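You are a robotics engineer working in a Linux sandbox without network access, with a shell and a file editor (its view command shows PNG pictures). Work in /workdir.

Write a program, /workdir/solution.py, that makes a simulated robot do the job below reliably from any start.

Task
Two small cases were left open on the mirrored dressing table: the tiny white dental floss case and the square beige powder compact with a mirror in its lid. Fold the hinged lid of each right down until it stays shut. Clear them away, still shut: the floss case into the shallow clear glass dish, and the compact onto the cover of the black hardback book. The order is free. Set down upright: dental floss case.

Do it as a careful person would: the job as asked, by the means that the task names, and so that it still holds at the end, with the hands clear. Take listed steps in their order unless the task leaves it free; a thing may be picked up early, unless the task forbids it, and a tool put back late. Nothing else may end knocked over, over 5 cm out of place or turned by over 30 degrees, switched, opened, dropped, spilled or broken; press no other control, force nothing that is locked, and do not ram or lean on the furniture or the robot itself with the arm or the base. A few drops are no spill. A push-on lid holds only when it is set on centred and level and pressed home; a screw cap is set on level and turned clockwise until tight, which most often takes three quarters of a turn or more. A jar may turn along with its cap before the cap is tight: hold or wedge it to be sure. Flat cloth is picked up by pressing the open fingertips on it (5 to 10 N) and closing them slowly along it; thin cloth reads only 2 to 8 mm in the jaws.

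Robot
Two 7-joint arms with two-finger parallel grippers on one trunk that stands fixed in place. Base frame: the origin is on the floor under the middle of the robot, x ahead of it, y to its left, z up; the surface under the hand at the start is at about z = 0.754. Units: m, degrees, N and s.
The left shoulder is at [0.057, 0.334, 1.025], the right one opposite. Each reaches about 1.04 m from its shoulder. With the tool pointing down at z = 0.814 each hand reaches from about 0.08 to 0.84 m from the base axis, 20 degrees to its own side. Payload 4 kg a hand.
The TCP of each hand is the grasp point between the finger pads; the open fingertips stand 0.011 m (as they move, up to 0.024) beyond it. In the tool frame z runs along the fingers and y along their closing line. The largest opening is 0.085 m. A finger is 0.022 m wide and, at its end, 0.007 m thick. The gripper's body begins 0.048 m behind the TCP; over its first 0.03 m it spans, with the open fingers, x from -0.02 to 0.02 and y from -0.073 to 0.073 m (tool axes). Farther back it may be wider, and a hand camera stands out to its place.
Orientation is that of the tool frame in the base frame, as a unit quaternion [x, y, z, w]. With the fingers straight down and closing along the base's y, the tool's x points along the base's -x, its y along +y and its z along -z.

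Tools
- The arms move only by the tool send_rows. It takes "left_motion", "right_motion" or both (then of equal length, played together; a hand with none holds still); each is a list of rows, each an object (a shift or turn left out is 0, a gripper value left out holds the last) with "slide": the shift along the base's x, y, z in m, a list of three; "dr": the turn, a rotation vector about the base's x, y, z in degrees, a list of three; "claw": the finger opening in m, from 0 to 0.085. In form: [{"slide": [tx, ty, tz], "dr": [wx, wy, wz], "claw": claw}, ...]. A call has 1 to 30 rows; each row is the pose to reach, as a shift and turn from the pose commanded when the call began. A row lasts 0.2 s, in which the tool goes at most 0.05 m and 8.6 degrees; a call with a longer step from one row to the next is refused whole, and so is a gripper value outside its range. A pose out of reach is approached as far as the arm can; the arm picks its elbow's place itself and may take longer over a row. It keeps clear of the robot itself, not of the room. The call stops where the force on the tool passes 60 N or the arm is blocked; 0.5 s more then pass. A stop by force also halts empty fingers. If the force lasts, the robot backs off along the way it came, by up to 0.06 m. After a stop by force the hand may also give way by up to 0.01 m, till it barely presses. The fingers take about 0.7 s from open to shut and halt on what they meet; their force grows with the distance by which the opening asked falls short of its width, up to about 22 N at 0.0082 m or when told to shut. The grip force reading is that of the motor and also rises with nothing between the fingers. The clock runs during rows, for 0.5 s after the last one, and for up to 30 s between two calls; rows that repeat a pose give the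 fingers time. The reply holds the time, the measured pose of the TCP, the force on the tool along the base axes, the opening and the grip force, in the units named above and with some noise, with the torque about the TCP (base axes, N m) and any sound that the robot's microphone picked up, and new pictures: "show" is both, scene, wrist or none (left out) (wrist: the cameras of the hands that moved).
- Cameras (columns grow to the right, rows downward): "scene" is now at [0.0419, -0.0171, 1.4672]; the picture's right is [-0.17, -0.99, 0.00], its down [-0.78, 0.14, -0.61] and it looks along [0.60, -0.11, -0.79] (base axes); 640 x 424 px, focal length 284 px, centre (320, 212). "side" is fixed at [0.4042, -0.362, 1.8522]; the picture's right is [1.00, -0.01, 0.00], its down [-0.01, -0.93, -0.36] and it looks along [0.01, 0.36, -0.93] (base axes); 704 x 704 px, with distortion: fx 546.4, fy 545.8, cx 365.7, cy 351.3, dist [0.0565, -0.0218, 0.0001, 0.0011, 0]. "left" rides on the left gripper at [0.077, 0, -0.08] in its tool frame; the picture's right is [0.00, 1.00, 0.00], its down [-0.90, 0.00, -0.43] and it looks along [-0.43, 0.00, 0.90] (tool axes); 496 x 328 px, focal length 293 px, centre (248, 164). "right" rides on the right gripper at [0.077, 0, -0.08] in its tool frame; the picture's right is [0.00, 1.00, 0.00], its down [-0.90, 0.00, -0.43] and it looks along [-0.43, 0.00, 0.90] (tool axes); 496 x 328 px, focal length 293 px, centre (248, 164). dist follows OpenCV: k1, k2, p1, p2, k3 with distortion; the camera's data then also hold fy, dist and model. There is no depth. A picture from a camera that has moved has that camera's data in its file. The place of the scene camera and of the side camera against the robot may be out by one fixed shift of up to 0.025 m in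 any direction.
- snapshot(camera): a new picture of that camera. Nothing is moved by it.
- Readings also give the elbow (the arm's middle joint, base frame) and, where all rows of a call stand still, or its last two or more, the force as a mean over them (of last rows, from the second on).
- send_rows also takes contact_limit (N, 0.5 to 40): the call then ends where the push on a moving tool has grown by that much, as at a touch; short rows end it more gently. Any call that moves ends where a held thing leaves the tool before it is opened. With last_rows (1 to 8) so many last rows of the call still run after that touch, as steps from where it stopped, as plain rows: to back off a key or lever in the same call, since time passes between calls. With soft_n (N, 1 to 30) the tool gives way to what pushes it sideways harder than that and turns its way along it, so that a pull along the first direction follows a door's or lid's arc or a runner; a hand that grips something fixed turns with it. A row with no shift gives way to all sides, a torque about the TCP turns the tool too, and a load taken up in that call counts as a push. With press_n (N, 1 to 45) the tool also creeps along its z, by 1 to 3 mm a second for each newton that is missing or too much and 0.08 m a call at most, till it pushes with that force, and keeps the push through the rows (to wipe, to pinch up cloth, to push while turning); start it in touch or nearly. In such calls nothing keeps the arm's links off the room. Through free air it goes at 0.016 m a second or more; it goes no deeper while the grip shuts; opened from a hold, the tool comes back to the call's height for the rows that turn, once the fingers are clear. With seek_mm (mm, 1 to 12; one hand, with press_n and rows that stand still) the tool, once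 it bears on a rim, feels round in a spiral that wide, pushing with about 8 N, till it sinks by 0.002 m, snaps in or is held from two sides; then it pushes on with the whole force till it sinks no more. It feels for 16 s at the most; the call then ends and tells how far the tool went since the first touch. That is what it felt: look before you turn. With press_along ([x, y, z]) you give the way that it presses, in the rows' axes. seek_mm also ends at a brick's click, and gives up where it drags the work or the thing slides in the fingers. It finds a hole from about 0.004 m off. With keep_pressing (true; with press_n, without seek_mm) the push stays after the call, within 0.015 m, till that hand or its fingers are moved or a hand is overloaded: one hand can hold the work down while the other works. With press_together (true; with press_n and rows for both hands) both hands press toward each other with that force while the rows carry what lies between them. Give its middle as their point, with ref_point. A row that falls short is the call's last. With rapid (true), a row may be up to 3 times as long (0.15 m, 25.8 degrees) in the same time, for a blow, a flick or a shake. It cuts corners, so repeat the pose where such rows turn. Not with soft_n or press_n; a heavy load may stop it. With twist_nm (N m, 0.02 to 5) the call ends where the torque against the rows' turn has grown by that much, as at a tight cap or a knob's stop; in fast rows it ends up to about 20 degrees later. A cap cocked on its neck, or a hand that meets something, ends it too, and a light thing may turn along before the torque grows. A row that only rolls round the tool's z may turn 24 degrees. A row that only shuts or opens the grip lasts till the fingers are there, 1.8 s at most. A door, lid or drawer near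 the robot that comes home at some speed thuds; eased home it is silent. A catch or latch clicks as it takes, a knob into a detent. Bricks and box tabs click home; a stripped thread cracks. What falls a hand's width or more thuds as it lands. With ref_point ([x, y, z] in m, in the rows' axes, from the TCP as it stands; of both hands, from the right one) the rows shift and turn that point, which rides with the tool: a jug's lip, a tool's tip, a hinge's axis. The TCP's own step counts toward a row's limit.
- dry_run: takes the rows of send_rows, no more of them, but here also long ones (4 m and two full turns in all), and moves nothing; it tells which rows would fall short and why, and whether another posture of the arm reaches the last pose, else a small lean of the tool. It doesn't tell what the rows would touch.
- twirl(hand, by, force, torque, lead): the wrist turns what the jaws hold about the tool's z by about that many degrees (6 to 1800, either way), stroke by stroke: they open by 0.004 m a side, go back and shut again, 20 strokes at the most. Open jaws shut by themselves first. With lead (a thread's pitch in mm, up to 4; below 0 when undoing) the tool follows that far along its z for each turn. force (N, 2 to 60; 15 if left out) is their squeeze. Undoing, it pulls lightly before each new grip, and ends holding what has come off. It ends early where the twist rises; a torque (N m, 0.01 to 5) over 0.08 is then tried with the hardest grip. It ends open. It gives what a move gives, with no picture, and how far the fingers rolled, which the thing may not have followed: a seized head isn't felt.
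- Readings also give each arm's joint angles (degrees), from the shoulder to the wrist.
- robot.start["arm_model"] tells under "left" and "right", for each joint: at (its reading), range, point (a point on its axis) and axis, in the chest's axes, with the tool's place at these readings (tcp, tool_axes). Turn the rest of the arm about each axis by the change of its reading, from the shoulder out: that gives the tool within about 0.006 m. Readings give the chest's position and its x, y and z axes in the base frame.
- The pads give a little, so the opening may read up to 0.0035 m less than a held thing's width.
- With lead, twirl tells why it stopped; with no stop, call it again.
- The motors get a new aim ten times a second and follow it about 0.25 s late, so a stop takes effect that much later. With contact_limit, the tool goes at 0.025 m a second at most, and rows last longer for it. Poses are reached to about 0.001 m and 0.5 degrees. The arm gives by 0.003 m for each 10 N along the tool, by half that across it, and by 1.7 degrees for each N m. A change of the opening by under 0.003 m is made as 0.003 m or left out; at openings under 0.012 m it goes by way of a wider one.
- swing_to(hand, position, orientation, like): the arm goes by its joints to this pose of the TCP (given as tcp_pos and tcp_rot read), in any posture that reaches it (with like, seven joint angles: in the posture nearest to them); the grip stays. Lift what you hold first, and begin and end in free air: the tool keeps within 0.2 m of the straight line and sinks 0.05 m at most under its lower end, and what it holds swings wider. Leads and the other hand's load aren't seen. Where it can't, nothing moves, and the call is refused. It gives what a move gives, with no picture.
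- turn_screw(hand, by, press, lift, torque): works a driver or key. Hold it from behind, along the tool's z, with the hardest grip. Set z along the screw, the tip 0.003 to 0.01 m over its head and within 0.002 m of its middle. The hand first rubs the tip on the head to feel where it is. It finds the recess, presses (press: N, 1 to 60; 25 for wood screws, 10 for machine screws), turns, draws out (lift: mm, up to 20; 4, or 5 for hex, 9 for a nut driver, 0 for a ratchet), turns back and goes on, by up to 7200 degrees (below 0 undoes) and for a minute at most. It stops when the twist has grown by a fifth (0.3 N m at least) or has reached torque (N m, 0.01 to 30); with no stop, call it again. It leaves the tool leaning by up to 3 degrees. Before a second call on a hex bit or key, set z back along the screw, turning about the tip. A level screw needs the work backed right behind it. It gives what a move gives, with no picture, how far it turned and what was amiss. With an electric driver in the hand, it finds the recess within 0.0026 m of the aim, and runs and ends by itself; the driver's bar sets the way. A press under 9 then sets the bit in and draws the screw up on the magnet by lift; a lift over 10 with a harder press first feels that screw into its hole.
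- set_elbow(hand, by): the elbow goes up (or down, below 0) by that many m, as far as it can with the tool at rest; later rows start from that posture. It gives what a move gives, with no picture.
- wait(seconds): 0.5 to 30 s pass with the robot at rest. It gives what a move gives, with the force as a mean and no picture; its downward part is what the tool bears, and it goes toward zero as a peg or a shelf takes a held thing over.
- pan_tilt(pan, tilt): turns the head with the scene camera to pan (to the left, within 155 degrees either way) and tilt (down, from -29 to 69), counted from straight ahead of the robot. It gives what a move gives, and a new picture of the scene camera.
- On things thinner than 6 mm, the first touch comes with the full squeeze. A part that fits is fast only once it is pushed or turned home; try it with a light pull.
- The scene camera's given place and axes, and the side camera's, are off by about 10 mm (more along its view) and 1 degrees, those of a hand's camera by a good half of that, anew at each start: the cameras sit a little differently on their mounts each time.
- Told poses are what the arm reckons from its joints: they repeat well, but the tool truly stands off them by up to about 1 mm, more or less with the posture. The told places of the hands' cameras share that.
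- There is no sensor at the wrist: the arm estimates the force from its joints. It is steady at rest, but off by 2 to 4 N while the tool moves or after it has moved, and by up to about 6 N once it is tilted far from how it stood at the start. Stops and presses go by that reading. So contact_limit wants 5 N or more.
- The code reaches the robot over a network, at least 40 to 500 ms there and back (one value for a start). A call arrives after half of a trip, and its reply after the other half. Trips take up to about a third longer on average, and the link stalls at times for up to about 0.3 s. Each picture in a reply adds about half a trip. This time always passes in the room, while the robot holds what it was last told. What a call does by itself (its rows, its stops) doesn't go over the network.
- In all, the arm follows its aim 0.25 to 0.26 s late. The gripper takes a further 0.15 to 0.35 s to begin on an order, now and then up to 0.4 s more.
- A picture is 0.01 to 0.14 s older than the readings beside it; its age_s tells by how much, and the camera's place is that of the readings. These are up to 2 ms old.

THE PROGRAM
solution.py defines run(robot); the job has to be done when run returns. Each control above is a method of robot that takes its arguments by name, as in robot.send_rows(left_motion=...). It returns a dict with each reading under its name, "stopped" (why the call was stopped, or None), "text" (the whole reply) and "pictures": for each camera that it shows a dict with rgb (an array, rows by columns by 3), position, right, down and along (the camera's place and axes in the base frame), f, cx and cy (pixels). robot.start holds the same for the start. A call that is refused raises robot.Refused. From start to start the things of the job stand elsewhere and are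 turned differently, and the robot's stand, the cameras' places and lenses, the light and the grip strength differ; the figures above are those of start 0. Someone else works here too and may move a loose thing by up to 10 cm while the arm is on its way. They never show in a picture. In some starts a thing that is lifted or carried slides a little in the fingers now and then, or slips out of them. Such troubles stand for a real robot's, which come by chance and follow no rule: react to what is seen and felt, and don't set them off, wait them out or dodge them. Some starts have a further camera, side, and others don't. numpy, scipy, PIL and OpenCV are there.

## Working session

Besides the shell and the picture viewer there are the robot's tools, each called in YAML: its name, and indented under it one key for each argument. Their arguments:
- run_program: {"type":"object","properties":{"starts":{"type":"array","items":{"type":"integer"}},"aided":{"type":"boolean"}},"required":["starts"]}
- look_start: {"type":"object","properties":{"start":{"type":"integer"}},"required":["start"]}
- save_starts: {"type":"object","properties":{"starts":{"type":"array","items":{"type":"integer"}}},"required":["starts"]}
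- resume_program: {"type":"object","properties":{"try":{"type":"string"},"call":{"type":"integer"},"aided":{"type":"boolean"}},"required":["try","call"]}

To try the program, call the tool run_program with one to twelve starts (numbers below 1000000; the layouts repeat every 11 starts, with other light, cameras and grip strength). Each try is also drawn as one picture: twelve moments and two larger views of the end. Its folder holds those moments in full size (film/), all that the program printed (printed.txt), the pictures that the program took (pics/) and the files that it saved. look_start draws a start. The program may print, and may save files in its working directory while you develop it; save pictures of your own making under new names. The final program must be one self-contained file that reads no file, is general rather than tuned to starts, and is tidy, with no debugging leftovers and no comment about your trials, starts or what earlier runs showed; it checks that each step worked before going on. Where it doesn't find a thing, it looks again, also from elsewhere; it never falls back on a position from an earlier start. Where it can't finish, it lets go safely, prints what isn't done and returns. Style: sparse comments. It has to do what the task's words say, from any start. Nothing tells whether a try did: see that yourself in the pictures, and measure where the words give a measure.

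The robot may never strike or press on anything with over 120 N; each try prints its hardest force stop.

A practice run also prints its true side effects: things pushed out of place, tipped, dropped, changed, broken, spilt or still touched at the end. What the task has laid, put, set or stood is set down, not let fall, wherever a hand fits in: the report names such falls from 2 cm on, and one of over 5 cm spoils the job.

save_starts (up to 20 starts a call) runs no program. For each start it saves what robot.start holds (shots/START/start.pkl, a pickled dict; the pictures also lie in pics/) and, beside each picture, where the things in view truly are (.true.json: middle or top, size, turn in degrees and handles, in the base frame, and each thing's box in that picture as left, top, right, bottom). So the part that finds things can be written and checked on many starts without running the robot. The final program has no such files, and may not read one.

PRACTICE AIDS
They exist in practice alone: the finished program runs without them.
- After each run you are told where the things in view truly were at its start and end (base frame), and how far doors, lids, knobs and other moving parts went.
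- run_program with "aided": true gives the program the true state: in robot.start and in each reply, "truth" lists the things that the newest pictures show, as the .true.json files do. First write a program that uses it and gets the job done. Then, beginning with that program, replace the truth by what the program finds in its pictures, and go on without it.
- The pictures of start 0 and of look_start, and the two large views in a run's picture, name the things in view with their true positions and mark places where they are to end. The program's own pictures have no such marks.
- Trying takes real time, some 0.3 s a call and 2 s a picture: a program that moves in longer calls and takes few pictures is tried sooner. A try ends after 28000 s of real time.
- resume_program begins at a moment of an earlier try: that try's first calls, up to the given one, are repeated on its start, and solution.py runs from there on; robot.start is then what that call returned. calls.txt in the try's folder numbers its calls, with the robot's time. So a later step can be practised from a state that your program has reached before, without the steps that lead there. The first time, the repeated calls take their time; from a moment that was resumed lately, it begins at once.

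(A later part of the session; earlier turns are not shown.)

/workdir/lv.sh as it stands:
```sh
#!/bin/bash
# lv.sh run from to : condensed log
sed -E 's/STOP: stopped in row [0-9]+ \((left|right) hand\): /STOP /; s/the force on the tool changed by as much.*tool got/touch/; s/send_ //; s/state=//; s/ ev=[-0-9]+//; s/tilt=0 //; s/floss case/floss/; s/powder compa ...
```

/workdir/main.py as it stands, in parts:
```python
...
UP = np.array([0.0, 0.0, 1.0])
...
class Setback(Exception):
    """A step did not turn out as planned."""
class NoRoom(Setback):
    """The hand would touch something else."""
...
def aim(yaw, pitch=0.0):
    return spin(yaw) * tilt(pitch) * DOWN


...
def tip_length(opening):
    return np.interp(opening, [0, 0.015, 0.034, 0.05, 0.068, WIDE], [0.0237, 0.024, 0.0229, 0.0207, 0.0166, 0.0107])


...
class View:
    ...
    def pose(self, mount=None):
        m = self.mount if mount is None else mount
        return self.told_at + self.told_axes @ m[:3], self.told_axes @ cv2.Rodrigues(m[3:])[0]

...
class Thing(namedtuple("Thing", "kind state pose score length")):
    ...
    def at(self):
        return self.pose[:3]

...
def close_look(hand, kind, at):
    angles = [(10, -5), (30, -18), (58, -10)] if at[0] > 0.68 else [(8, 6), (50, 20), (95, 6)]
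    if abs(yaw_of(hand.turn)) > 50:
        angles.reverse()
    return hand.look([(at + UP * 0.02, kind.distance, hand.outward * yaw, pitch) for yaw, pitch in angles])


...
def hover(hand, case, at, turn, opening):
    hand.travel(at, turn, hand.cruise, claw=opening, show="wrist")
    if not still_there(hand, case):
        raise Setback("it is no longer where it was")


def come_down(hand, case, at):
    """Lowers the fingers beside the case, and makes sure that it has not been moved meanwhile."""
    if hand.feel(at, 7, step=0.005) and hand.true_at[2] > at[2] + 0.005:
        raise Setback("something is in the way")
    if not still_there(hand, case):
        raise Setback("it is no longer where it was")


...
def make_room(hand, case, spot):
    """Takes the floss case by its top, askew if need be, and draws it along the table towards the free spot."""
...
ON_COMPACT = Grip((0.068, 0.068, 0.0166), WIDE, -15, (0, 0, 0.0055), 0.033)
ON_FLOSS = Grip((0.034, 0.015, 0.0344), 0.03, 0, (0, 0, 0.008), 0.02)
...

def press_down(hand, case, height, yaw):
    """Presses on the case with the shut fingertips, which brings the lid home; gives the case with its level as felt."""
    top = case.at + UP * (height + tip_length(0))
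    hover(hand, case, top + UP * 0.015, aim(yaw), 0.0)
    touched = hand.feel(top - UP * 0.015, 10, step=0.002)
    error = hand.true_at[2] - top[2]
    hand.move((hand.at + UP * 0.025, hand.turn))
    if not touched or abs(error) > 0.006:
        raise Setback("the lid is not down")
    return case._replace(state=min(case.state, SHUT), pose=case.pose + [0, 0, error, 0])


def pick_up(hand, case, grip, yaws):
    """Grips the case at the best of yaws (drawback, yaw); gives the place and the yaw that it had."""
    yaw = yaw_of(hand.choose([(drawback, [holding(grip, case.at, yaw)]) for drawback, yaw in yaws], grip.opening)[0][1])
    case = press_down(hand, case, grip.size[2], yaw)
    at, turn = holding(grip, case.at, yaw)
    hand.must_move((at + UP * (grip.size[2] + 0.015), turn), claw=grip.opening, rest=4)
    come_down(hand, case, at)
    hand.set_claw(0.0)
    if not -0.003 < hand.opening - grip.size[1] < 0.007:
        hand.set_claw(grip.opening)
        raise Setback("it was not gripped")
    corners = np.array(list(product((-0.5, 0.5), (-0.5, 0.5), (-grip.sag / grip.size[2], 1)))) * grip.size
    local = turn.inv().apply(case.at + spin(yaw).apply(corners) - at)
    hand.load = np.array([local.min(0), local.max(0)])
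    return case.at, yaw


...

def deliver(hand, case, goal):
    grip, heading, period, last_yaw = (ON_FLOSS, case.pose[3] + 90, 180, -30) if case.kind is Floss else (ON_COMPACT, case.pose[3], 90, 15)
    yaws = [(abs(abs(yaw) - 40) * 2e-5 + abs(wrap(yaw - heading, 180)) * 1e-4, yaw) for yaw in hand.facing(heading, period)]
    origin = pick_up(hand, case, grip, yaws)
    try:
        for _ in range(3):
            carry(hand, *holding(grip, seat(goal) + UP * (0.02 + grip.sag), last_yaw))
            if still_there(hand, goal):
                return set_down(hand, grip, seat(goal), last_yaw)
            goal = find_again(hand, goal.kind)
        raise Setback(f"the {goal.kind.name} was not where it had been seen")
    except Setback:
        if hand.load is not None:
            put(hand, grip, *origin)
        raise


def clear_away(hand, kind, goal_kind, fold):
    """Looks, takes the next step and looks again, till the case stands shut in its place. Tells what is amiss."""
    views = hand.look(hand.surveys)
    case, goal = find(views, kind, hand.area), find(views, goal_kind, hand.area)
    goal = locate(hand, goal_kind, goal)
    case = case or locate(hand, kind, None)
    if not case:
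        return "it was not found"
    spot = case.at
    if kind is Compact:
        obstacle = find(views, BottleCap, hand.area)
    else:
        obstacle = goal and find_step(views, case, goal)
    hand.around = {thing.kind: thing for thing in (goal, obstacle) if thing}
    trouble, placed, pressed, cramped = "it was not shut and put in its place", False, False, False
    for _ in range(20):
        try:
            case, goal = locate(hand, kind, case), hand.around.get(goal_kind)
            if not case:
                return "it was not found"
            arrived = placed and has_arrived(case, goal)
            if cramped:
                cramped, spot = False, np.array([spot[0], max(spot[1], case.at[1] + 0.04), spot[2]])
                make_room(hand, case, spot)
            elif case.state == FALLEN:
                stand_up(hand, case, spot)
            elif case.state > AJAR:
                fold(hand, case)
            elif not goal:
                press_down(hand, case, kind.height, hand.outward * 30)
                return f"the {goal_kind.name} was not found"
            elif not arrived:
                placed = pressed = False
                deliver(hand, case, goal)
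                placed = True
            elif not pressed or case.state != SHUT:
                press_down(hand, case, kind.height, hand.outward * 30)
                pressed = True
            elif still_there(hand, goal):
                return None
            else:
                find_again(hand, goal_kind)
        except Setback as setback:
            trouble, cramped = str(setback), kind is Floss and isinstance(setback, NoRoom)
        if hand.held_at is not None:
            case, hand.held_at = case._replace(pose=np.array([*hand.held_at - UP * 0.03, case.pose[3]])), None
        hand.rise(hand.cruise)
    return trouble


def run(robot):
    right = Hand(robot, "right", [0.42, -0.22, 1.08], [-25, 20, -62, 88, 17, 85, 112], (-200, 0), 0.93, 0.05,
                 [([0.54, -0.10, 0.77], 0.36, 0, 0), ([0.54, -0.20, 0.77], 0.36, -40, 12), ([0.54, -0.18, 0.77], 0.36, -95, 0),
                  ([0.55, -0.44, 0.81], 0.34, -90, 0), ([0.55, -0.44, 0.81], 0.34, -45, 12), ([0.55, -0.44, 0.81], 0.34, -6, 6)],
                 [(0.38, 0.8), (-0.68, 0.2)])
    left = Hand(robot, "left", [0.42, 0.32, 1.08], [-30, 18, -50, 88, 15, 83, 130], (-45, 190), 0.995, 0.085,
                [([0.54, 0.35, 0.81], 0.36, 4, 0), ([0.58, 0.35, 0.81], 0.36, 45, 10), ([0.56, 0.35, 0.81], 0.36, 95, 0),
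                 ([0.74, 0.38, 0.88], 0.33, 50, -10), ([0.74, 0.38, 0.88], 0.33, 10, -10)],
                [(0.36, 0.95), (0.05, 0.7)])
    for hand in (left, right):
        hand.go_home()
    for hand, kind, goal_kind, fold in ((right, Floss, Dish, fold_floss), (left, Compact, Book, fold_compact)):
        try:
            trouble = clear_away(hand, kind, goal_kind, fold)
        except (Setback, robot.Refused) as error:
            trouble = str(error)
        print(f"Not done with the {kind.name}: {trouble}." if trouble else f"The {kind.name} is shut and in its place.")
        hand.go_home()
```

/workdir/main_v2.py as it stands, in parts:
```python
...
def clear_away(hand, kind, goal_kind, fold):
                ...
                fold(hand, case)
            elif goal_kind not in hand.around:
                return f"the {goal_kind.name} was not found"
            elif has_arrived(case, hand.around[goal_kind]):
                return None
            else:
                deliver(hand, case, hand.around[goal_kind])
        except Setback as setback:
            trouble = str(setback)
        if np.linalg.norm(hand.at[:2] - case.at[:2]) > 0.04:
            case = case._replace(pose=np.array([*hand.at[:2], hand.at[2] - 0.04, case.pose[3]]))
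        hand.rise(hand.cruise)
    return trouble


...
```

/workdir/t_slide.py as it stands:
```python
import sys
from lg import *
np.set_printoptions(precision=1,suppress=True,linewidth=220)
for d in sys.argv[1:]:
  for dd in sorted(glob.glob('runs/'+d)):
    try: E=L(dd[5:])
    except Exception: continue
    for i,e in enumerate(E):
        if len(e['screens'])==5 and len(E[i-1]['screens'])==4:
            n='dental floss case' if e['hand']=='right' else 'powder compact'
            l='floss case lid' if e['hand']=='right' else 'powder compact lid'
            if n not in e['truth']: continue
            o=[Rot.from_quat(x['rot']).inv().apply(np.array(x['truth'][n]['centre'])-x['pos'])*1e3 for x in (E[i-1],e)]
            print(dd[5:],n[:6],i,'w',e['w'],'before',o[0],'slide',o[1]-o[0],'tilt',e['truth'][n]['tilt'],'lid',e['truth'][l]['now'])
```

```bash
cd /workdir && python - <<'EOF'
s=open('main.py').read()
def rep(a,b):
    global s
    assert s.count(a)==1,(a,s.count(a))
    s=s.replace(a,b)
rep('''[(10, -5), (30, -18), (58, -10)] if at[0] > 0.68''','''[(5, -11), (30, -24), (58, -18)] if at[0] > 0.64''')
rep('''def press_down(hand, case, height, yaw):
    """Presses on the case with the shut fingertips, which brings the lid home; gives the case with its level as felt."""
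    top = case.at + UP * (height + tip_length(0))
    hover(hand, case, top + UP * 0.015, aim(yaw), 0.0)
''','''def press_down(hand, case, grip, yaw):
    """Presses on the case with the shut fingertips, which brings the lid home; gives the case with its level as felt."""
    turn = aim(yaw, min(grip.lean, 0))
    top = case.at + UP * (grip.size[2] + 0.009 * abs(turn.apply([1, 0, 0])[2])) - turn.apply([0, 0, tip_length(0)])
    hover(hand, case, top + UP * 0.015, turn, 0.0)
''')
rep('press_down(hand, case, grip.size[2], yaw)','press_down(hand, case, grip, yaw)')
rep('''def deliver(hand, case, goal):
    grip, heading, period, last_yaw = (ON_FLOSS, case.pose[3] + 90, 180, -30) if case.kind is Floss else (ON_COMPACT, case.pose[3], 90, 15)
''','''def deliver(hand, case, goal, grip, last_yaw):
    heading, period = (case.pose[3] + 90, 180) if case.kind is Floss else (case.pose[3], 90)
''')
rep('def clear_away(hand, kind, goal_kind, fold):','def clear_away(hand, kind, goal_kind, fold, grip, last_yaw):')
rep('''                press_down(hand, case, kind.height, hand.outward * 30)
                return''','''                press_down(hand, case, grip, last_yaw)
                return''')
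rep('''press_down(hand, case, kind.height, hand.outward * 30)''','''press_down(hand, case, grip, last_yaw)''')
rep('deliver(hand, case, goal)\n','deliver(hand, case, goal, grip, last_yaw)\n')
rep('''    for hand, kind, goal_kind, fold in ((right, Floss, Dish, fold_floss), (left, Compact, Book, fold_compact)):
        try:
            trouble = clear_away(hand, kind, goal_kind, fold)
''','''    for hand, kind, *how in ((right, Floss, Dish, fold_floss, ON_FLOSS, -30), (left, Compact, Book, fold_compact, ON_COMPACT, 15)):
        try:
            trouble = clear_away(hand, kind, *how)
''')
open('main.py','w').write(s)
EOF
cat main.py dbg.py > solution.py; grep -h -B1 slipped runs/018_*/log.txt | cut -c1-170
cat > ev.sh <<'EOF'
#!/bin/bash
# ev.sh run-prefix : events only
for d in runs/$1*; do echo "== ${d#runs/}: $(tail -1 $d/log.txt | awk '{print $1}') s"; ./lv.sh ${d#runs/} | grep '!!\|False\|None\||.*tilt=[0-9]\|stand_up\|make_room\|REFUSED\|Error\|left the tool' | grep -v 'FIND [gb].*lid=None\|CHECK [gb].* True' | cut -c1-170 | head -${2:-14}; done
EOF
chmod +x ev.sh
```

```text
 269.9   #100 send_ l 30 at [0.5448, 0.369, 0.9459] F [-0.5, -1.1, 0.3] w 0.0288 j [102, 31, 47, 160] STOP: stopped in row 6 (left hand): the held thing left the tool; th
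 269.9 !! carry it slipped out of the fingers
--
 288.8   #93 send_ l 30 at [0.5121, 0.4461, 0.9037] F [0.4, 0.7, 0.3] w 0.0511 j [87, 19, 68, 44] STOP: stopped in row 4 (left hand): the held thing left the tool; the co
 288.8 !! carry it slipped out of the fingers
--
 275.9   #100 send_ l 30 at [0.4687, 0.3718, 0.9069] F [0.0, 0.9, 0.9] w 0.0364 j [115, 64, 67, 164] STOP: stopped in row 5 (left hand): the held thing left the tool; the
 275.9 !! carry it slipped out of the fingers
--
 289.2   #94 send_ l 30 at [0.5338, 0.3413, 0.9059] F [0.7, 0.4, -0.3] w 0.0109 j [106, 52, 52, 164] STOP: stopped in row 5 (left hand): the held thing left the tool; the
 289.2 !! carry it slipped out of the fingers
```

run_program:
  starts: [106,107,108,109,110,111]
  aided: true

```text
start 106: the program ran to its end; ended at 326 s after 113 calls; force stops 0; side effects: none; picture: runs/019_start106/film.png
truly, at the start (base frame, m): floss case lid middle [0.504, -0.165, 0.781], turned to 100.7 degrees (shut 0.0, open 115.0); powder compact lid middle [0.579, 0.285, 0.845], turned to 100.0 degrees (shut 0.0, open 125.0); dental floss case middle [0.516, -0.177, 0.767], turned 44.0 degrees; crystal dish middle [0.504, -0.557, 0.816], turned -105.0 degrees; powder compact middle [0.537, 0.293, 0.805], turned 170.0 degrees; black hardback book middle [0.786, 0.34, 0.878], turned 180.0 degrees; bottle cap middle [0.635, 0.28, 0.932], turned -150.0 degrees; splash mask bottle middle [0.635, 0.28, 0.867], turned -150.0 degrees; jar lid middle [0.666, 0.318, 0.829], turned -90.0 degrees; small glass jar middle [0.666, 0.318, 0.816], turned -90.0 degrees; jar lid middle [0.649, 0.111, 0.774], turned -90.0 degrees; gold beaded ring middle [0.74, 0.112, 0.837], turned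 180.0 degrees; gold bead bracelet middle [0.759, 0.173, 0.839], turned -140.0 degrees; black jar middle [0.649, 0.111, 0.766], turned -90.0 degrees; purple stone middle [0.792, 0.117, 0.888], turned -156.0 degrees; book cover middle [0.788, 0.34, 0.886], turned to -0.0 degrees (shut 0.0, open 175.0)
truly, at the end (base frame, m): floss case lid middle [0.506, -0.557, 0.834], turned to -0.0 degrees (shut 0.0, open 115.0); powder compact lid middle [0.78, 0.355, 0.901], turned to -0.0 degrees (shut 0.0, open 125.0); dental floss case middle [0.506, -0.557, 0.818], turned 150.0 degrees; crystal dish middle [0.504, -0.557, 0.816], turned -104.0 degrees; powder compact middle [0.78, 0.355, 0.892], turned -165.0 degrees; black hardback book middle [0.787, 0.34, 0.878], turned 180.0 degrees; bottle cap middle [0.635, 0.28, 0.932], turned -150.0 degrees; splash mask bottle middle [0.635, 0.28, 0.867], turned -150.0 degrees; jar lid middle [0.666, 0.318, 0.829], turned -90.0 degrees; small glass jar middle [0.666, 0.318, 0.816], turned -90.0 degrees; bamboo stirrer middle [0.49, 0.56, 0.803], turned 3.0 degrees; jar lid middle [0.615, 0.54, 0.839], turned -90.0 degrees; torn-off sachet strip middle [0.607, -0.114, 0.754], its own corners [[0.654, -0.093, 0.754], [0.549, -0.111, 0.754], [0.547, -0.135, 0.754], [0.67, -0.113, 0.754]], 100% lying open; clay mask jar middle [0.615, 0.54, 0.821], turned -90.0 degrees; mask brush middle [0.48, 0.615, 0.804], turned -4.0 degrees; book cover middle [0.788, 0.339, 0.886], turned to -0.0 degrees (shut 0.0, open 175.0)
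truly, parts that move: floss case lid turns from 0 (shut) to 115 (open) degrees: 100.7 at the start, -0 to 101 on the way, -0 at the end; powder compact lid turns from 0 (shut) to 125 (open) degrees: 100 at the start, -0 to 100 on the way, -0 at the end; book cover turns from 0 (shut) to 175 (open) degrees: -0 at the start, -0 to -0 on the way, -0 at the end; dressing table top right drawer slides from 0 (shut) to 273 (open) mm: 0 at the start, 0 to 0 on the way, 0 at the end; dressing table wide drawer slides from 0 (shut) to 257 (open) mm: 0 at the start, 0 to 0 on the way, 0 at the end; dressing table second right drawer slides from 0 (shut) to 273 (open) mm: 0 at the start, 0 to 0 on the way, 0 at the end; jewelry box top drawer slides from 0 (shut) to 95 (open) mm: 0 at the start, 0 to 0 on the way, 0 at the end; dressing table top left drawer slides from 0 (shut) to 273 (open) mm: 0 at the start, 0 to 0 on the way, 0 at the end
The floss case is shut and in its place.
The powder compact is shut and in its place.

start 107: the program ran to its end; ended at 350 s after 129 calls; force stops 0; side effects: none; picture: runs/019_start107/film.png
truly, at the start (base frame, m): floss case lid middle [0.543, -0.13, 0.781], turned to 100.7 degrees (shut 0.0, open 115.0); powder compact lid middle [0.569, 0.299, 0.845], turned to 100.0 degrees (shut 0.0, open 125.0); dental floss case middle [0.542, -0.147, 0.767], turned -3.0 degrees; crystal dish middle [0.501, -0.45, 0.816], turned -91.0 degrees; powder compact middle [0.545, 0.334, 0.805], turned 124.0 degrees; black hardback book middle [0.787, 0.389, 0.878], turned 180.0 degrees; bottle cap middle [0.636, 0.33, 0.932], turned -150.0 degrees; splash mask bottle middle [0.636, 0.33, 0.867], turned -150.0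 degrees; jar lid middle [0.666, 0.368, 0.829], turned -90.0 degrees; torn-off sachet strip middle [0.607, -0.064, 0.754], its own corners [[0.654, -0.044, 0.754], [0.549, -0.062, 0.754], [0.547, -0.085, 0.754], [0.67, -0.063, 0.754]], 100% lying open; small glass jar middle [0.666, 0.368, 0.816], turned -90.0 degrees; wooden incense holder middle [0.712, -0.197, 0.763], turned -177.0 degrees; jar lid middle [0.649, 0.16, 0.774], turned -90.0 degrees; gold beaded ring middle [0.74, 0.162, 0.837], turned 180.0 degrees; gold bead bracelet middle [0.759, 0.223, 0.839], turned -140.0 degrees; black jar middle [0.649, 0.16, 0.766], turned -90.0 degrees
truly, at the end (base frame, m): floss case lid middle [0.502, -0.451, 0.834], turned to -0.0 degrees (shut 0.0, open 115.0); powder compact lid middle [0.78, 0.404, 0.901], turned to -0.0 degrees (shut 0.0, open 125.0); dental floss case middle [0.502, -0.451, 0.818], turned -30.0 degrees; crystal dish middle [0.501, -0.45, 0.816], turned -91.0 degrees; powder compact middle [0.78, 0.403, 0.892], turned 105.0 degrees; black hardback book middle [0.787, 0.389, 0.878], turned 180.0 degrees; bottle cap middle [0.636, 0.33, 0.932], turned -150.0 degrees; splash mask bottle middle [0.636, 0.33, 0.867], turned -150.0 degrees; jar lid middle [0.666, 0.368, 0.829], turned -90.0 degrees; small glass jar middle [0.666, 0.368, 0.816], turned -90.0 degrees; torn-off sachet strip middle [0.607, -0.064, 0.754], its own corners [[0.654, -0.044, 0.754], [0.549, -0.062, 0.754], [0.547, -0.085, 0.754], [0.67, -0.063, 0.754]], 100% lying open; jar lid middle [0.615, 0.59, 0.839], turned -90.0 degrees; bamboo stirrer middle [0.491, 0.61, 0.803], turned 3.0 degrees; jar lid middle [0.649, 0.16, 0.774], turned -90.0 degrees; book cover middle [0.788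, 0.389, 0.886], turned to -0.0 degrees (shut 0.0, open 175.0); black jar middle [0.649, 0.16, 0.766], turned -90.0 degrees
truly, parts that move: floss case lid turns from 0 (shut) to 115 (open) degrees: 100.7 at the start, -0 to 102.6 on the way, -0 at the end; powder compact lid turns from 0 (shut) to 125 (open) degrees: 100 at the start, -0 to 100 on the way, -0 at the end; book cover turns from 0 (shut) to 175 (open) degrees: -0 at the start, -0 to -0 on the way, -0 at the end; dressing table wide drawer slides from 0 (shut) to 257 (open) mm: 0 at the start, 0 to 0 on the way, 0 at the end; dressing table top right drawer slides from 0 (shut) to 273 (open) mm: 0 at the start, 0 to 0 on the way, 0 at the end; dressing table second right drawer slides from 0 (shut) to 273 (open) mm: 0 at the start, 0 to 0 on the way, 0 at the end; jewelry box top drawer slides from 0 (shut) to 95 (open) mm: 0 at the start, 0 to 0 on the way, 0 at the end; dressing table top left drawer slides from 0 (shut) to 273 (open) mm: 0 at the start, 0 to 0 on the way, 0 at the end
The floss case is shut and in its place.
The powder compact is shut and in its place.

start 108: the program ran to its end; ended at 299 s after 110 calls; force stops 0; side effects: none; picture: runs/019_start108/film.png
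truly, at the start (base frame, m): floss case lid middle [0.477, -0.286, 0.781], turned to 100.7 degrees (shut 0.0, open 115.0); powder compact lid middle [0.48, 0.22, 0.845], turned to 100.0 degrees (shut 0.0, open 125.0); dental floss case middle [0.494, -0.285, 0.767], turned 94.0 degrees; crystal dish middle [0.496, -0.521, 0.816], turned 1.0 degrees; powder compact middle [0.465, 0.26, 0.805], turned 111.0 degrees; black hardback book middle [0.736, 0.339, 0.878], turned 180.0 degrees; bottle cap middle [0.585, 0.28, 0.932], turned -150.0 degrees; splash mask bottle middle [0.585, 0.28, 0.867], turned -150.0 degrees; jar lid middle [0.599, 0.11, 0.774], turned -90.0 degrees; jar lid middle [0.616, 0.318, 0.829], turned -90.0 degrees; gold beaded ring middle [0.69, 0.112, 0.837], turned 180.0 degrees; black jar middle [0.599, 0.11, 0.766], turned -90.0 degrees; small glass jar middle [0.616, 0.318, 0.816], turned -90.0 degrees; purple stone middle [0.742, 0.117, 0.888], turned -156.0 degrees; flower stopper middle [0.691, 0.016, 0.851], turned -128.0 degrees; gold bead bracelet middle [0.709, 0.173, 0.839], turned -140.0 degrees
truly, at the end (base frame, m): floss case lid middle [0.495, -0.521, 0.834], turned to -0.0 degrees (shut 0.0, open 115.0); powder compact lid middle [0.73, 0.354, 0.901], turned to -0.0 degrees (shut 0.0, open 125.0); dental floss case middle [0.495, -0.521, 0.818], turned 150.0 degrees; crystal dish middle [0.496, -0.521, 0.816], turned 1.0 degrees; powder compact middle [0.729, 0.354, 0.892], turned 15.0 degrees; black hardback book middle [0.737, 0.339, 0.878], turned 180.0 degrees; bottle cap middle [0.585, 0.28, 0.932], turned -150.0 degrees; splash mask bottle middle [0.585, 0.28, 0.867], turned -150.0 degrees; jar lid middle [0.616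, 0.318, 0.829], turned -90.0 degrees; small glass jar middle [0.616, 0.318, 0.816], turned -90.0 degrees; jar lid middle [0.565, 0.54, 0.839], turned -90.0 degrees; bamboo stirrer middle [0.441, 0.56, 0.803], turned 3.0 degrees; torn-off sachet strip middle [0.557, -0.114, 0.754], its own corners [[0.604, -0.094, 0.754], [0.499, -0.112, 0.754], [0.497, -0.135, 0.754], [0.62, -0.113, 0.754]], 100% lying open; book cover middle [0.738, 0.339, 0.886], turned to -0.0 degrees (shut 0.0, open 175.0); clay mask jar middle [0.565, 0.54, 0.821], turned -90.0 degrees; green hardback book middle [0.736, 0.353, 0.852], turned -180.0 degrees
truly, parts that move: floss case lid turns from 0 (shut) to 115 (open) degrees: 100.7 at the start, -0 to 100.7 on the way, -0 at the end; powder compact lid turns from 0 (shut) to 125 (open) degrees: 100 at the start, -0 to 100 on the way, -0 at the end; book cover turns from 0 (shut) to 175 (open) degrees: -0 at the start, -0 to -0 on the way, -0 at the end; dressing table top right drawer slides from 0 (shut) to 273 (open) mm: 0 at the start, 0 to 0 on the way, 0 at the end; dressing table wide drawer slides from 0 (shut) to 257 (open) mm: 0 at the start, 0 to 0 on the way, 0 at the end; dressing table second right drawer slides from 0 (shut) to 273 (open) mm: 0 at the start, 0 to 0 on the way, 0 at the end; jewelry box top drawer slides from 0 (shut) to 95 (open) mm: 0 at the start, 0 to 0 on the way, 0 at the end; dressing table top left drawer slides from 0 (shut) to 273 (open) mm: 0 at the start, 0 to 0 on the way, 0 at the end
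The floss case is shut and in its place.
The powder compact is shut and in its place.

start 109: the program ran to its end; ended at 496 s after 181 calls; force stops 0; side effects: none; picture: runs/019_start109/film.png
truly, at the start (base frame, m): floss case lid middle [0.521, -0.164, 0.781], turned to 100.7 degrees (shut 0.0, open 115.0); powder compact lid middle [0.504, 0.394, 0.845], turned to 100.0 degrees (shut 0.0, open 125.0); dental floss case middle [0.504, -0.167, 0.767], turned -80.0 degrees; crystal dish middle [0.489, -0.455, 0.816], turned 28.0 degrees; powder compact middle [0.473, 0.365, 0.805], turned -137.0 degrees; black hardback book middle [0.736, 0.339, 0.878], turned 180.0 degrees; bottle cap middle [0.585, 0.28, 0.932], turned -150.0 degrees; splash mask bottle middle [0.585, 0.28, 0.867], turned -150.0 degrees; jar lid middle [0.616, 0.318, 0.829], turned -90.0 degrees; small glass jar middle [0.616, 0.318, 0.816], turned -90.0 degrees; torn-off sachet strip middle [0.557, -0.114, 0.754], its own corners [[0.604, -0.094, 0.754], [0.499, -0.112, 0.754], [0.497, -0.135, 0.754], [0.62, -0.113, 0.754]], 100% lying open; book cover middle [0.738, 0.339, 0.886], turned to -0.0 degrees (shut 0.0, open 175.0); gold bead bracelet middle [0.709, 0.173, 0.839], turned -140.0 degrees; jar lid middle [0.599, 0.11, 0.774], turned -90.0 degrees; gold beaded ring middle [0.69, 0.112, 0.837], turned 180.0 degrees; wooden incense holder middle [0.662, -0.247, 0.763], turned -177.0 degrees
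truly, at the end (base frame, m): floss case lid middle [0.485, -0.455, 0.834], turned to -0.0 degrees (shut 0.0, open 115.0); powder compact lid middle [0.729, 0.355, 0.901], turned to -0.0 degrees (shut 0.0, open 125.0); dental floss case middle [0.485, -0.455, 0.818], turned -30.0 degrees; crystal dish middle [0.489, -0.455, 0.816], turned 28.0 degrees; powder compact middle [0.73, 0.355, 0.892], turned -165.0 degrees; black hardback book middle [0.737, 0.339, 0.878], turned 180.0 degrees; bottle cap middle [0.585, 0.28, 0.932], turned -150.0 degrees; splash mask bottle middle [0.585, 0.28, 0.867], turned -150.0 degrees; jar lid middle [0.616, 0.318, 0.829], turned -90.0 degrees; small glass jar middle [0.616, 0.318, 0.816], turned -90.0 degrees; jar lid middle [0.565, 0.54, 0.839], turned -90.0 degrees; bamboo stirrer middle [0.441, 0.56, 0.803], turned 3.0 degrees; torn-off sachet strip middle [0.558, -0.113, 0.754], its own corners [[0.605, -0.093, 0.754], [0.5, -0.11, 0.754], [0.498, -0.133, 0.754], [0.621, -0.113, 0.754]], 100% lying open; clay mask jar middle [0.565, 0.54, 0.821], turned -90.0 degrees; book cover middle [0.738, 0.339, 0.886], turned to -0.0 degrees (shut 0.0, open 175.0); green hardback book middle [0.736, 0.353, 0.852], turned -180.0 degrees
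truly, parts that move: floss case lid turns from 0 (shut) to 115 (open) degrees: 100.7 at the start, -0.1 to 100.7 on the way, -0 at the end; powder compact lid turns from 0 (shut) to 125 (open) degrees: 100 at the start, -0 to 100 on the way, -0 at the end; book cover turns from 0 (shut) to 175 (open) degrees: -0 at the start, -0 to -0 on the way, -0 at the end; dressing table top right drawer slides from 0 (shut) to 273 (open) mm: 0 at the start, 0 to 0 on the way, 0 at the end; dressing table wide drawer slides from 0 (shut) to 257 (open) mm: 0 at the start, 0 to 0 on the way, 0 at the end; dressing table second right drawer slides from 0 (shut) to 273 (open) mm: 0 at the start, 0 to 0 on the way, 0 at the end; jewelry box top drawer slides from 0 (shut) to 95 (open) mm: 0 at the start, 0 to 0 on the way, 0 at the end; dressing table top left drawer slides from 0 (shut) to 273 (open) mm: 0 at the start, 0 to 0 on the way, 0 at the end
The floss case is shut and in its place.
The powder compact is shut and in its place.

start 110: the program ran to its end; ended at 336 s after 123 calls; force stops 0; side effects: none; picture: runs/019_start110/film.png
truly, at the start (base frame, m): floss case lid middle [0.475, -0.16, 0.781], turned to 100.7 degrees (shut 0.0, open 115.0); powder compact lid middle [0.495, 0.336, 0.845], turned to 100.0 degrees (shut 0.0, open 125.0); dental floss case middle [0.491, -0.154, 0.767], turned 109.0 degrees; crystal dish middle [0.57, -0.428, 0.816], turned 104.0 degrees; powder compact middle [0.456, 0.354, 0.805], turned 155.0 degrees; black hardback book middle [0.736, 0.339, 0.878], turned 180.0 degrees; bottle cap middle [0.585, 0.28, 0.932], turned -150.0 degrees; torn-off sachet strip middle [0.557, -0.114, 0.754], its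 own corners [[0.604, -0.094, 0.754], [0.499, -0.112, 0.754], [0.497, -0.135, 0.754], [0.62, -0.113, 0.754]], 100% lying open; splash mask bottle middle [0.585, 0.28, 0.867], turned -150.0 degrees; torn mask sachet middle [0.52, 0.005, 0.758], its own corners [[0.59, -0.06, 0.757], [0.594, 0.065, 0.757], [0.453, 0.069, 0.76], [0.447, -0.055, 0.759]], 100% lying open; used backing paper middle [0.544, 0.001, 0.763], its own corners [[0.481, 0.043, 0.764], [0.495, 0.045, 0.764], [0.533, -0.051, 0.765], [0.518, -0.053, 0.761]], 58% lying open; flower stopper middle [0.691, 0.016, 0.851], turned -128.0 degrees; jar lid middle [0.616, 0.318, 0.829], turned -90.0 degrees; jar lid middle [0.599, 0.11, 0.774], turned -90.0 degrees; perfume bottle middle [0.694, 0.017, 0.795], turned -128.0 degrees; small glass jar middle [0.616, 0.318, 0.816], turned -90.0 degrees
truly, at the end (base frame, m): floss case lid middle [0.571, -0.428, 0.834], turned to -0.0 degrees (shut 0.0, open 115.0); powder compact lid middle [0.729, 0.355, 0.901], turned to -0.0 degrees (shut 0.0, open 125.0); dental floss case middle [0.571, -0.428, 0.818], turned 150.0 degrees; crystal dish middle [0.57, -0.428, 0.816], turned 104.0 degrees; powder compact middle [0.729, 0.355, 0.892], turned -165.0 degrees; black hardback book middle [0.737, 0.339, 0.878], turned 180.0 degrees; bottle cap middle [0.585, 0.28, 0.932], turned -150.0 degrees; splash mask bottle middle [0.585, 0.28, 0.867], turned -150.0 degrees; jar lid middle [0.616, 0.318, 0.829], turned -90.0 degrees; small glass jar middle [0.616, 0.318, 0.816], turned -90.0 degrees; jar lid middle [0.565, 0.54, 0.839], turned -90.0 degrees; bamboo stirrer middle [0.441, 0.56, 0.803], turned 3.0 degrees; torn-off sachet strip middle [0.56, -0.113, 0.754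], its own corners [[0.607, -0.092, 0.754], [0.502, -0.111, 0.754], [0.5, -0.134, 0.754], [0.623, -0.112, 0.754]], 100% lying open; book cover middle [0.738, 0.339, 0.886], turned to -0.0 degrees (shut 0.0, open 175.0); clay mask jar middle [0.565, 0.54, 0.821], turned -90.0 degrees; green hardback book middle [0.736, 0.353, 0.852], turned -180.0 degrees
truly, parts that move: floss case lid turns from 0 (shut) to 115 (open) degrees: 100.7 at the start, -0 to 101 on the way, -0 at the end; powder compact lid turns from 0 (shut) to 125 (open) degrees: 100 at the start, -0 to 100 on the way, -0 at the end; book cover turns from 0 (shut) to 175 (open) degrees: -0 at the start, -0 to -0 on the way, -0 at the end; dressing table top right drawer slides from 0 (shut) to 273 (open) mm: 0 at the start, 0 to 0 on the way, 0 at the end; dressing table wide drawer slides from 0 (shut) to 257 (open) mm: 0 at the start, 0 to 0 on the way, 0 at the end; dressing table second right drawer slides from 0 (shut) to 273 (open) mm: 0 at the start, 0 to 0 on the way, 0 at the end; jewelry box top drawer slides from 0 (shut) to 95 (open) mm: 0 at the start, 0 to 0 on the way, 0 at the end; dressing table top left drawer slides from 0 (shut) to 273 (open) mm: 0 at the start, 0 to 0 on the way, 0 at the end
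The floss case is shut and in its place.
The powder compact is shut and in its place.

start 111: the program ran to its end; ended at 296 s after 112 calls; force stops 0; side effects: none; picture: runs/019_start111/film.png
truly, at the start (base frame, m): floss case lid middle [0.534, -0.187, 0.781], turned to 100.7 degrees (shut 0.0, open 115.0); powder compact lid middle [0.593, 0.368, 0.845], turned to 100.0 degrees (shut 0.0, open 125.0); dental floss case middle [0.534, -0.17, 0.767], turned -178.0 degrees; crystal dish middle [0.509, -0.394, 0.816], turned 160.0 degrees; powder compact middle [0.55, 0.37, 0.805], turned 177.0 degrees; black hardback book middle [0.787, 0.389, 0.878], turned 180.0 degrees; bottle cap middle [0.636, 0.33, 0.932], turned -150.0 degrees; splash mask bottle middle [0.636, 0.33, 0.867], turned -150.0 degrees; jar lid middle [0.666, 0.368, 0.829], turned -90.0 degrees; torn-off sachet strip middle [0.607, -0.064, 0.754], its own corners [[0.654, -0.044, 0.754], [0.549, -0.062, 0.754], [0.547, -0.085, 0.754], [0.67, -0.063, 0.754]], 100% lying open; torn mask sachet middle [0.57, 0.055, 0.758], its own corners [[0.64, -0.01, 0.757], [0.644, 0.115, 0.757], [0.503, 0.119, 0.76], [0.497, -0.005, 0.759]], 100% lying open; used backing paper middle [0.594, 0.051, 0.763], its own corners [[0.531, 0.093, 0.764], [0.545, 0.095, 0.764], [0.583, -0.001, 0.765], [0.568, -0.003, 0.761]], 58% lying open; jar lid middle [0.649, 0.16, 0.774], turned -90.0 degrees; jar lid middle [0.615, 0.59, 0.839], turned -90.0 degrees; bamboo stirrer middle [0.491, 0.61, 0.803], turned 3.0 degrees; flower stopper middle [0.741, 0.066, 0.851], turned -128.0 degrees
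truly, at the end (base frame, m): floss case lid middle [0.507, -0.395, 0.834], turned to -0.0 degrees (shut 0.0, open 115.0); powder compact lid middle [0.779, 0.404, 0.901], turned to -0.0 degrees (shut 0.0, open 125.0); dental floss case middle [0.507, -0.395, 0.818], turned -30.0 degrees; crystal dish middle [0.509, -0.394, 0.816], turned 160.0 degrees; powder compact middle [0.78, 0.404, 0.892], turned -165.0 degrees; black hardback book middle [0.787, 0.389, 0.878], turned 180.0 degrees; bottle cap middle [0.636, 0.33, 0.932], turned -150.0 degrees; splash mask bottle middle [0.636, 0.33, 0.867], turned -150.0 degrees; jar lid middle [0.666, 0.368, 0.829], turned -90.0 degrees; small glass jar middle [0.666, 0.368, 0.816], turned -90.0 degrees; torn-off sachet strip middle [0.607, -0.064, 0.754], its own corners [[0.654, -0.044, 0.754], [0.549, -0.062, 0.754], [0.547, -0.085, 0.754], [0.67, -0.063, 0.754]], 100% lying open; bamboo stirrer middle [0.491, 0.61, 0.803], turned 3.0 degrees; jar lid middle [0.615, 0.59, 0.839], turned -90.0 degrees; jar lid middle [0.649, 0.16, 0.774], turned -90.0 degrees; book cover middle [0.788, 0.389, 0.886], turned to -0.0 degrees (shut 0.0, open 175.0); black jar middle [0.649, 0.16, 0.766], turned -90.0 degrees
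truly, parts that move: floss case lid turns from 0 (shut) to 115 (open) degrees: 100.7 at the start, -0 to 100.7 on the way, -0 at the end; powder compact lid turns from 0 (shut) to 125 (open) degrees: 100 at the start, -0 to 100 on the way, -0 at the end; book cover turns from 0 (shut) to 175 (open) degrees: -0 at the start, -0 to -0 on the way, -0 at the end; dressing table wide drawer slides from 0 (shut) to 257 (open) mm: 0 at the start, 0 to 0 on the way, 0 at the end; dressing table top right drawer slides from 0 (shut) to 273 (open) mm: 0 at the start, 0 to 0 on the way, 0 at the end; dressing table second right drawer slides from 0 (shut) to 273 (open) mm: 0 at the start, 0 to 0 on the way, 0 at the end; jewelry box top drawer slides from 0 (shut) to 95 (open) mm: 0 at the start, 0 to 0 on the way, 0 at the end; dressing table top left drawer slides from 0 (shut) to 273 (open) mm: 0 at the start, 0 to 0 on the way, 0 at the end
The floss case is shut and in its place.
The powder compact is shut and in its place.
```

```bash
cd /workdir; cp main.py main_v3.py; ./ev.sh 019; python t_slide.py '019_*' | awk '{print}' | cut -c1-140; ./lv.sh 019_start109 100 330 | grep -v '  #\|CHECK.*True\|>> press_down\|FIND [bg]' | cut -c1-150
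```

```text
== 019_start106: 326.3 s
== 019_start107: 349.8 s
  53.9 CHECK floss 12 False 100 [0.5366, -0.1453, 0.7522] h=-91.8 sc=0.09 shift [-4.4, 1.3, 0.0, 1.3] | true [0.516, -0.196, 0.767] h=-111 z=[0.754, 0.781] lid=102.4
  53.9 !! fold_floss it is no longer where it was
  75.8 CHECK floss 20 False 100 [0.5148, -0.1953, 0.7527] h=-113.2 sc=0.34 shift [-0.5, -0.5, 0.0, -2.3] | true [0.516, -0.196, 0.767] h=-111 z=[0.754, 0.781] lid=102.4
  75.8 !! fold_floss it is no longer where it was
== 019_start108: 298.9 s
== 019_start109: 495.4 s
 131.3   #47 r 30 at [0.497, -0.2218, 0.8353] F [-1.6, -0.3, 1.8] w 0.0 j [102, 27, 47, 71] STOP the held thing left the tool; the commanded pose is now the measured one
 131.3 !! carry it slipped out of the fingers
 139.0 FIND floss [24, 25, 26] -1 [0.5244, -0.148, 0.7525] h=28.3 sc=0.50 | true [0.523, -0.149, 0.762] h=-152 tilt=90 z=[0.754, 0.769] lid=-0.0
 146.6 FIND floss [27, 28, 29] -1 [0.5251, -0.1476, 0.7516] h=28.3 sc=0.48 | true [0.523, -0.149, 0.762] h=-152 tilt=90 z=[0.754, 0.769] lid=-0.0
 146.6 >> stand_up
 151.6 CHECK floss 30 True -1 [0.5244, -0.1465, 0.7516] h=28.4 sc=0.68 shift [-0.7, 1.1, 0.0, 0.2] | true [0.523, -0.149, 0.762] h=-152 tilt=90 z=[0.754, 0.769] lid=-0.0
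 162.3 CHECK floss 31 True -1 [0.5257, -0.1454, 0.7534] h=28.0 sc=0.48 shift [0.6, 2.2, 0.0, -0.3] | true [0.524, -0.149, 0.762] h=-152 tilt=90 z=[0.754, 0.769] lid=-0.0
 184.5 FIND floss [32, 33, 34] -1 [0.4984, -0.1688, 0.7504] h=179.4 sc=0.51 | true [0.504, -0.168, 0.761] h=0 tilt=90 z=[0.754, 0.769] lid=-0.0
 184.5 >> stand_up
 190.4 CHECK floss 35 True -1 [0.4972, -0.1669, 0.7504] h=179.2 sc=0.65 shift [-1.2, 1.9, 0.0, -0.2] | true [0.504, -0.168, 0.761] h=0 tilt=90 z=[0.754, 0.769] lid=-0.0
 204.1 CHECK floss 36 True -1 [0.5013, -0.1667, 0.7536] h=-179.9 sc=0.41 shift [2.9, 2.1, 0.0, 0.7] | true [0.504, -0.168, 0.761] h=0 tilt=90 z=[0.754, 0.769] lid=-0.0
 400.0   #146 l 30 at [0.4697, 0.3612, 0.8973] F [2.3, 1.1, -0.2] w 0.052 j [117, 34, 39, 103] STOP the held thing left the tool; the commanded pose is now the measured o
 400.0 !! carry it slipped out of the fingers
== 019_start110: 336.1 s
 119.2 CHECK floss 23 False 0 [0.4952, -0.1491, 0.7534] h=-165.3 sc=0.36 shift [-0.6, 3.1, 0.0, -3.5] | true [0.497, -0.152, 0.767] h=18 z=[0.754, 0.781] lid=-0.0
 119.2 !! pick_up it is no longer where it was
== 019_start111: 296.2 s
019_start106 dental 24 w 0.0147 before [-0.1 -0.6 18.6] slide [-0.1  0.4 -0.4] tilt 0 lid 0.0
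019_start106 powder 51 w 0.0679 before [ 0.1 -0.8 18.1] slide [-0.4 -0.4 -0.5] tilt 0 lid 0.1
019_start107 dental 36 w 0.0148 before [-1.6  0.4 18. ] slide [-0.6 -0.7  0.1] tilt 0 lid 0.1
019_start107 powder 63 w 0.0724 before [-2.2 -0.8 17.9] slide [-0.3 -2.2 -0.7] tilt 0 lid 0.0
019_start108 dental 24 w 0.0147 before [-0.3  1.8 17.9] slide [ 0.5 -2.2 -0.8] tilt 0 lid 0.0
019_start108 powder 51 w 0.0678 before [-0.3 -0.2 17.3] slide [ 0.3 -0.1 -0.7] tilt 0 lid 0.0
019_start109 dental 42 w 0.0147 before [ 1.7  3.9 18.1] slide [-0.1 -4.2 -0.9] tilt 0 lid -0.0
019_start109 powder 77 w 0.0681 before [-1.1 -0.2 17.6] slide [1.6 0.8 5.4] tilt 2 lid 0.1
019_start110 dental 29 w 0.0148 before [-0.4  2.3 17.7] slide [-0.1 -2.4 -0.8] tilt 0 lid 0.0
019_start110 powder 56 w 0.068 before [-1.   0.6 18. ] slide [-0.2 -0.4 -0.7] tilt 0 lid 0.0
019_start111 dental 24 w 0.0149 before [ 0.6 -1.3 18.1] slide [ 0.5  1.  -0.9] tilt 0 lid -0.0
019_start111 powder 51 w 0.0679 before [-0.5  0.7 17.5] slide [ 0.4 -0.5  0.1] tilt 0 lid 0.1
 109.9 FIND floss [19, 20, 21] 0 [0.4999, -0.1684, 0.7521] h=-170.9 sc=0.55 | true [0.502, -0.168, 0.767] h=-171 z=[0.754, 0.781] lid=-0.0
 109.9 >> pick_up
 128.5 >> carry
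 131.3 !! carry it slipped out of the fingers
 139.0 FIND floss [24, 25, 26] -1 [0.5244, -0.148, 0.7525] h=28.3 sc=0.50 | true [0.523, -0.149, 0.762] h=-152 tilt=90 z=[0.754, 0.769] lid=-0.0
 146.6 FIND floss [27, 28, 29] -1 [0.5251, -0.1476, 0.7516] h=28.3 sc=0.48 | true [0.523, -0.149, 0.762] h=-152 tilt=90 z=[0.754, 0.769] lid=-0.0
 146.6 >> stand_up
 146.6 >> pick_up
 164.0 >> carry
 169.8 >> set_down
 184.5 FIND floss [32, 33, 34] -1 [0.4984, -0.1688, 0.7504] h=179.4 sc=0.51 | true [0.504, -0.168, 0.761] h=0 tilt=90 z=[0.754, 0.769] lid=-0.0
 184.5 >> stand_up
 184.5 >> pick_up
 213.1 >> set_down
 237.2 FIND floss [37, 38, 39] 0 [0.496, -0.1694, 0.7523] h=-9.6 sc=0.52 | true [0.498, -0.169, 0.767] h=170 z=[0.754, 0.781] lid=0.1
 237.2 >> pick_up
 254.6 >> carry
 263.1 >> set_down
 279.0 FIND floss [43, 44, 45] 0 [0.4834, -0.4559, 0.8029] h=61.0 sc=0.51 | true [0.485, -0.455, 0.818] h=-120 z=[0.805, 0.832] lid=-0.0
 297.3 FIND floss [47, 48, 49] 0 [0.4837, -0.4558, 0.8021] h=60.8 sc=0.51 | true [0.485, -0.455, 0.818] h=-120 z=[0.805, 0.832] lid=-0.0
 314.7 FIND compact [51, 52, 53, 54, 55] 100 [0.4735, 0.3649, 0.8014] h=-136.6 sc=0.59 | true [0.473, 0.365, 0.805] h=-137 z=[0.8, 0.811] lid=100.0
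```

```bash
cd /workdir && python - <<'EOF'
s=open('main.py').read()
def rep(a,b):
    global s
    assert s.count(a)==1,(a,s.count(a))
    s=s.replace(a,b)
rep('''        raise Setback("something is in the way")''','''        raise NoRoom("something is in the way")''')
rep('''            if cramped:
                cramped, spot = False, np.array([spot[0], max(spot[1], case.at[1] + 0.04), spot[2]])
                make_room(hand, case, spot)
''','''            if cramped >= 2:
                if np.linalg.norm(spot - case.at) < 0.03:
                    spot = case.at + [0, 0.04, 0]
                cramped = 0
                make_room(hand, case, spot)
''')
rep('''trouble, cramped = str(setback), kind is Floss and isinstance(setback, NoRoom)''','''trouble = str(setback)
            cramped += kind is Floss and isinstance(setback, NoRoom)''')
rep('''"it was not shut and put in its place", False, False, False''','''"it was not shut and put in its place", False, False, 0''')
rep('for _ in range(20):','for _ in range(24):')
open('main.py','w').write(s)
EOF
cat main.py dbg.py > solution.py; cat >> solution.py <<'EOF'
_ca=clear_away
def clear_away(hand,kind,*a):
    return _ca(hand,kind,*a) if kind is Floss else 'skipped'
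EOF
./lv.sh 014_start103 45 66 | cut -c1-90
```

```text
  48.6   #16 r 9 at [0.4428, -0.2189, 0.8278] F [-0.2, -0.6, -1.2] w 0.0484 j [133, 91, 34
  48.6 CHECK floss 12 False 100 [0.4634, -0.2287, 0.7559] h=-8.9 sc=0.06 shift [-3.2, -3.9
  48.6 !! fold_floss it is no longer where it was
  50.1   #17 r 3 at [0.4431, -0.2195, 0.9296] F [0.1, 0.0, -1.2] w 0.0484 j [126, 59, 42, 
  51.9   #18 r 6 at [0.4547, -0.2229, 0.9295] F [-0.5, -1.0, -1.5] w 0.0852 j [97, 35, 73,
  54.0   #19 r 7 at [0.4805, -0.242, 0.9293] F [-1.2, 0.4, -0.8] w 0.0852 j [88, 19, 73, 1
  56.0   #20 r 7 at [0.4675, -0.213, 0.93] F [0.9, -1.0, -1.8] w 0.0852 j [102, 16, 56, 55
  56.0 FIND floss [13, 14, 15] 100 [0.5323, -0.2833, 0.7551] h=-37.3 sc=0.44 | true [0.534
  59.1   #21 r 4 at [0.5336, -0.2718, 0.9293] F [1.1, -1.0, -0.7] w 0.0852 j [90, 18, 62, 
  61.2   #22 r 7 at [0.5461, -0.3001, 0.9293] F [0.6, -0.5, -0.3] w 0.0852 j [73, 22, 83, 
  63.3   #23 r 7 at [0.5199, -0.2816, 0.9296] F [-1.7, -1.4, -1.6] w 0.0852 j [86, 37, 78,
  63.3 FIND floss [16, 17, 18] 100 [0.5327, -0.2833, 0.7552] h=-36.8 sc=0.48 | true [0.534
  63.3 >> fold_floss
  63.3 !! fold_floss there is no room for the hand
  66.0   #24 r 2 at [0.521, -0.2815, 0.9298] F [0.6, -2.7, -0.6] w 0.0852 j [86, 37, 78, 1
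```

resume_program:
  try: "014_start103"
  call: 22
  aided: true

```text
start 103: the program ran to its end; ended at 250 s after 80 calls; force stops 0; side effects: none; picture: runs/020_start103/film.png
truly, at the start (base frame, m): floss case lid middle [0.451, -0.22, 0.781], turned to 100.7 degrees (shut 0.0, open 115.0); powder compact lid middle [0.502, 0.339, 0.845], turned to 100.0 degrees (shut 0.0, open 125.0); dental floss case middle [0.468, -0.224, 0.767], turned 76.0 degrees; crystal dish middle [0.524, -0.379, 0.816], turned 40.0 degrees; powder compact middle [0.467, 0.364, 0.805], turned 144.0 degrees; black hardback book middle [0.737, 0.389, 0.878], turned 180.0 degrees; bottle cap middle [0.586, 0.33, 0.932], turned -150.0 degrees; splash mask bottle middle [0.586, 0.33, 0.867], turned -150.0 degrees; jar lid middle [0.616, 0.368, 0.829], turned -90.0 degrees; small glass jar middle [0.616, 0.368, 0.816], turned -90.0 degrees; book cover middle [0.738, 0.389, 0.886], turned to -0.0 degrees (shut 0.0, open 175.0); jar lid middle [0.599, 0.16, 0.774], turned -90.0 degrees; gold bead bracelet middle [0.709, 0.223, 0.839], turned -140.0 degrees; torn-off sachet strip middle [0.557, -0.064, 0.754], its own corners [[0.604, -0.044, 0.754], [0.499, -0.062, 0.754], [0.497, -0.085, 0.754], [0.62, -0.063, 0.754]], 100% lying open; gold beaded ring middle [0.69, 0.162, 0.837], turned 180.0 degrees; black jar middle [0.599, 0.16, 0.766], turned -90.0 degrees
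truly, at the end (base frame, m): floss case lid middle [0.523, -0.378, 0.834], turned to -0.0 degrees (shut 0.0, open 115.0); powder compact lid middle [0.502, 0.339, 0.845], turned to 100.0 degrees (shut 0.0, open 125.0); dental floss case middle [0.523, -0.378, 0.818], turned 150.0 degrees; crystal dish middle [0.524, -0.379, 0.816], turned 40.0 degrees; powder compact middle [0.467, 0.364, 0.805], turned 144.0 degrees; black hardback book middle [0.737, 0.389, 0.878], turned 180.0 degrees; bottle cap middle [0.586, 0.33, 0.932], turned -150.0 degrees; splash mask bottle middle [0.586, 0.33, 0.867], turned -150.0 degrees; jar lid middle [0.616, 0.368, 0.829], turned -90.0 degrees; small glass jar middle [0.616, 0.368, 0.816], turned -90.0 degrees; book cover middle [0.738, 0.389, 0.886], turned to -0.0 degrees (shut 0.0, open 175.0); torn-off sachet strip middle [0.557, -0.064, 0.754], its own corners [[0.604, -0.044, 0.754], [0.499, -0.062, 0.754], [0.497, -0.085, 0.754], [0.62, -0.063, 0.754]], 100% lying open; jar lid middle [0.599, 0.16, 0.774], turned -90.0 degrees; jar lid middle [0.565, 0.59, 0.839], turned -90.0 degrees; gold bead bracelet middle [0.709, 0.223, 0.839], turned -140.0 degrees; gold beaded ring middle [0.69, 0.162, 0.837], turned 180.0 degrees
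truly, parts that move: floss case lid turns from 0 (shut) to 115 (open) degrees: 100.7 at the start, -0 to 103.6 on the way, -0 at the end; powder compact lid turns from 0 (shut) to 125 (open) degrees: 100 at the start, 100 to 100 on the way, 100 at the end; book cover turns from 0 (shut) to 175 (open) degrees: -0 at the start, -0 to -0 on the way, -0 at the end; dressing table top right drawer slides from 0 (shut) to 273 (open) mm: 0 at the start, 0 to 0 on the way, 0 at the end; dressing table wide drawer slides from 0 (shut) to 257 (open) mm: 0 at the start, 0 to 0 on the way, 0 at the end; dressing table second right drawer slides from 0 (shut) to 273 (open) mm: 0 at the start, 0 to 0 on the way, 0 at the end
The floss case is shut and in its place.
Not done with the powder compact: skipped.
```

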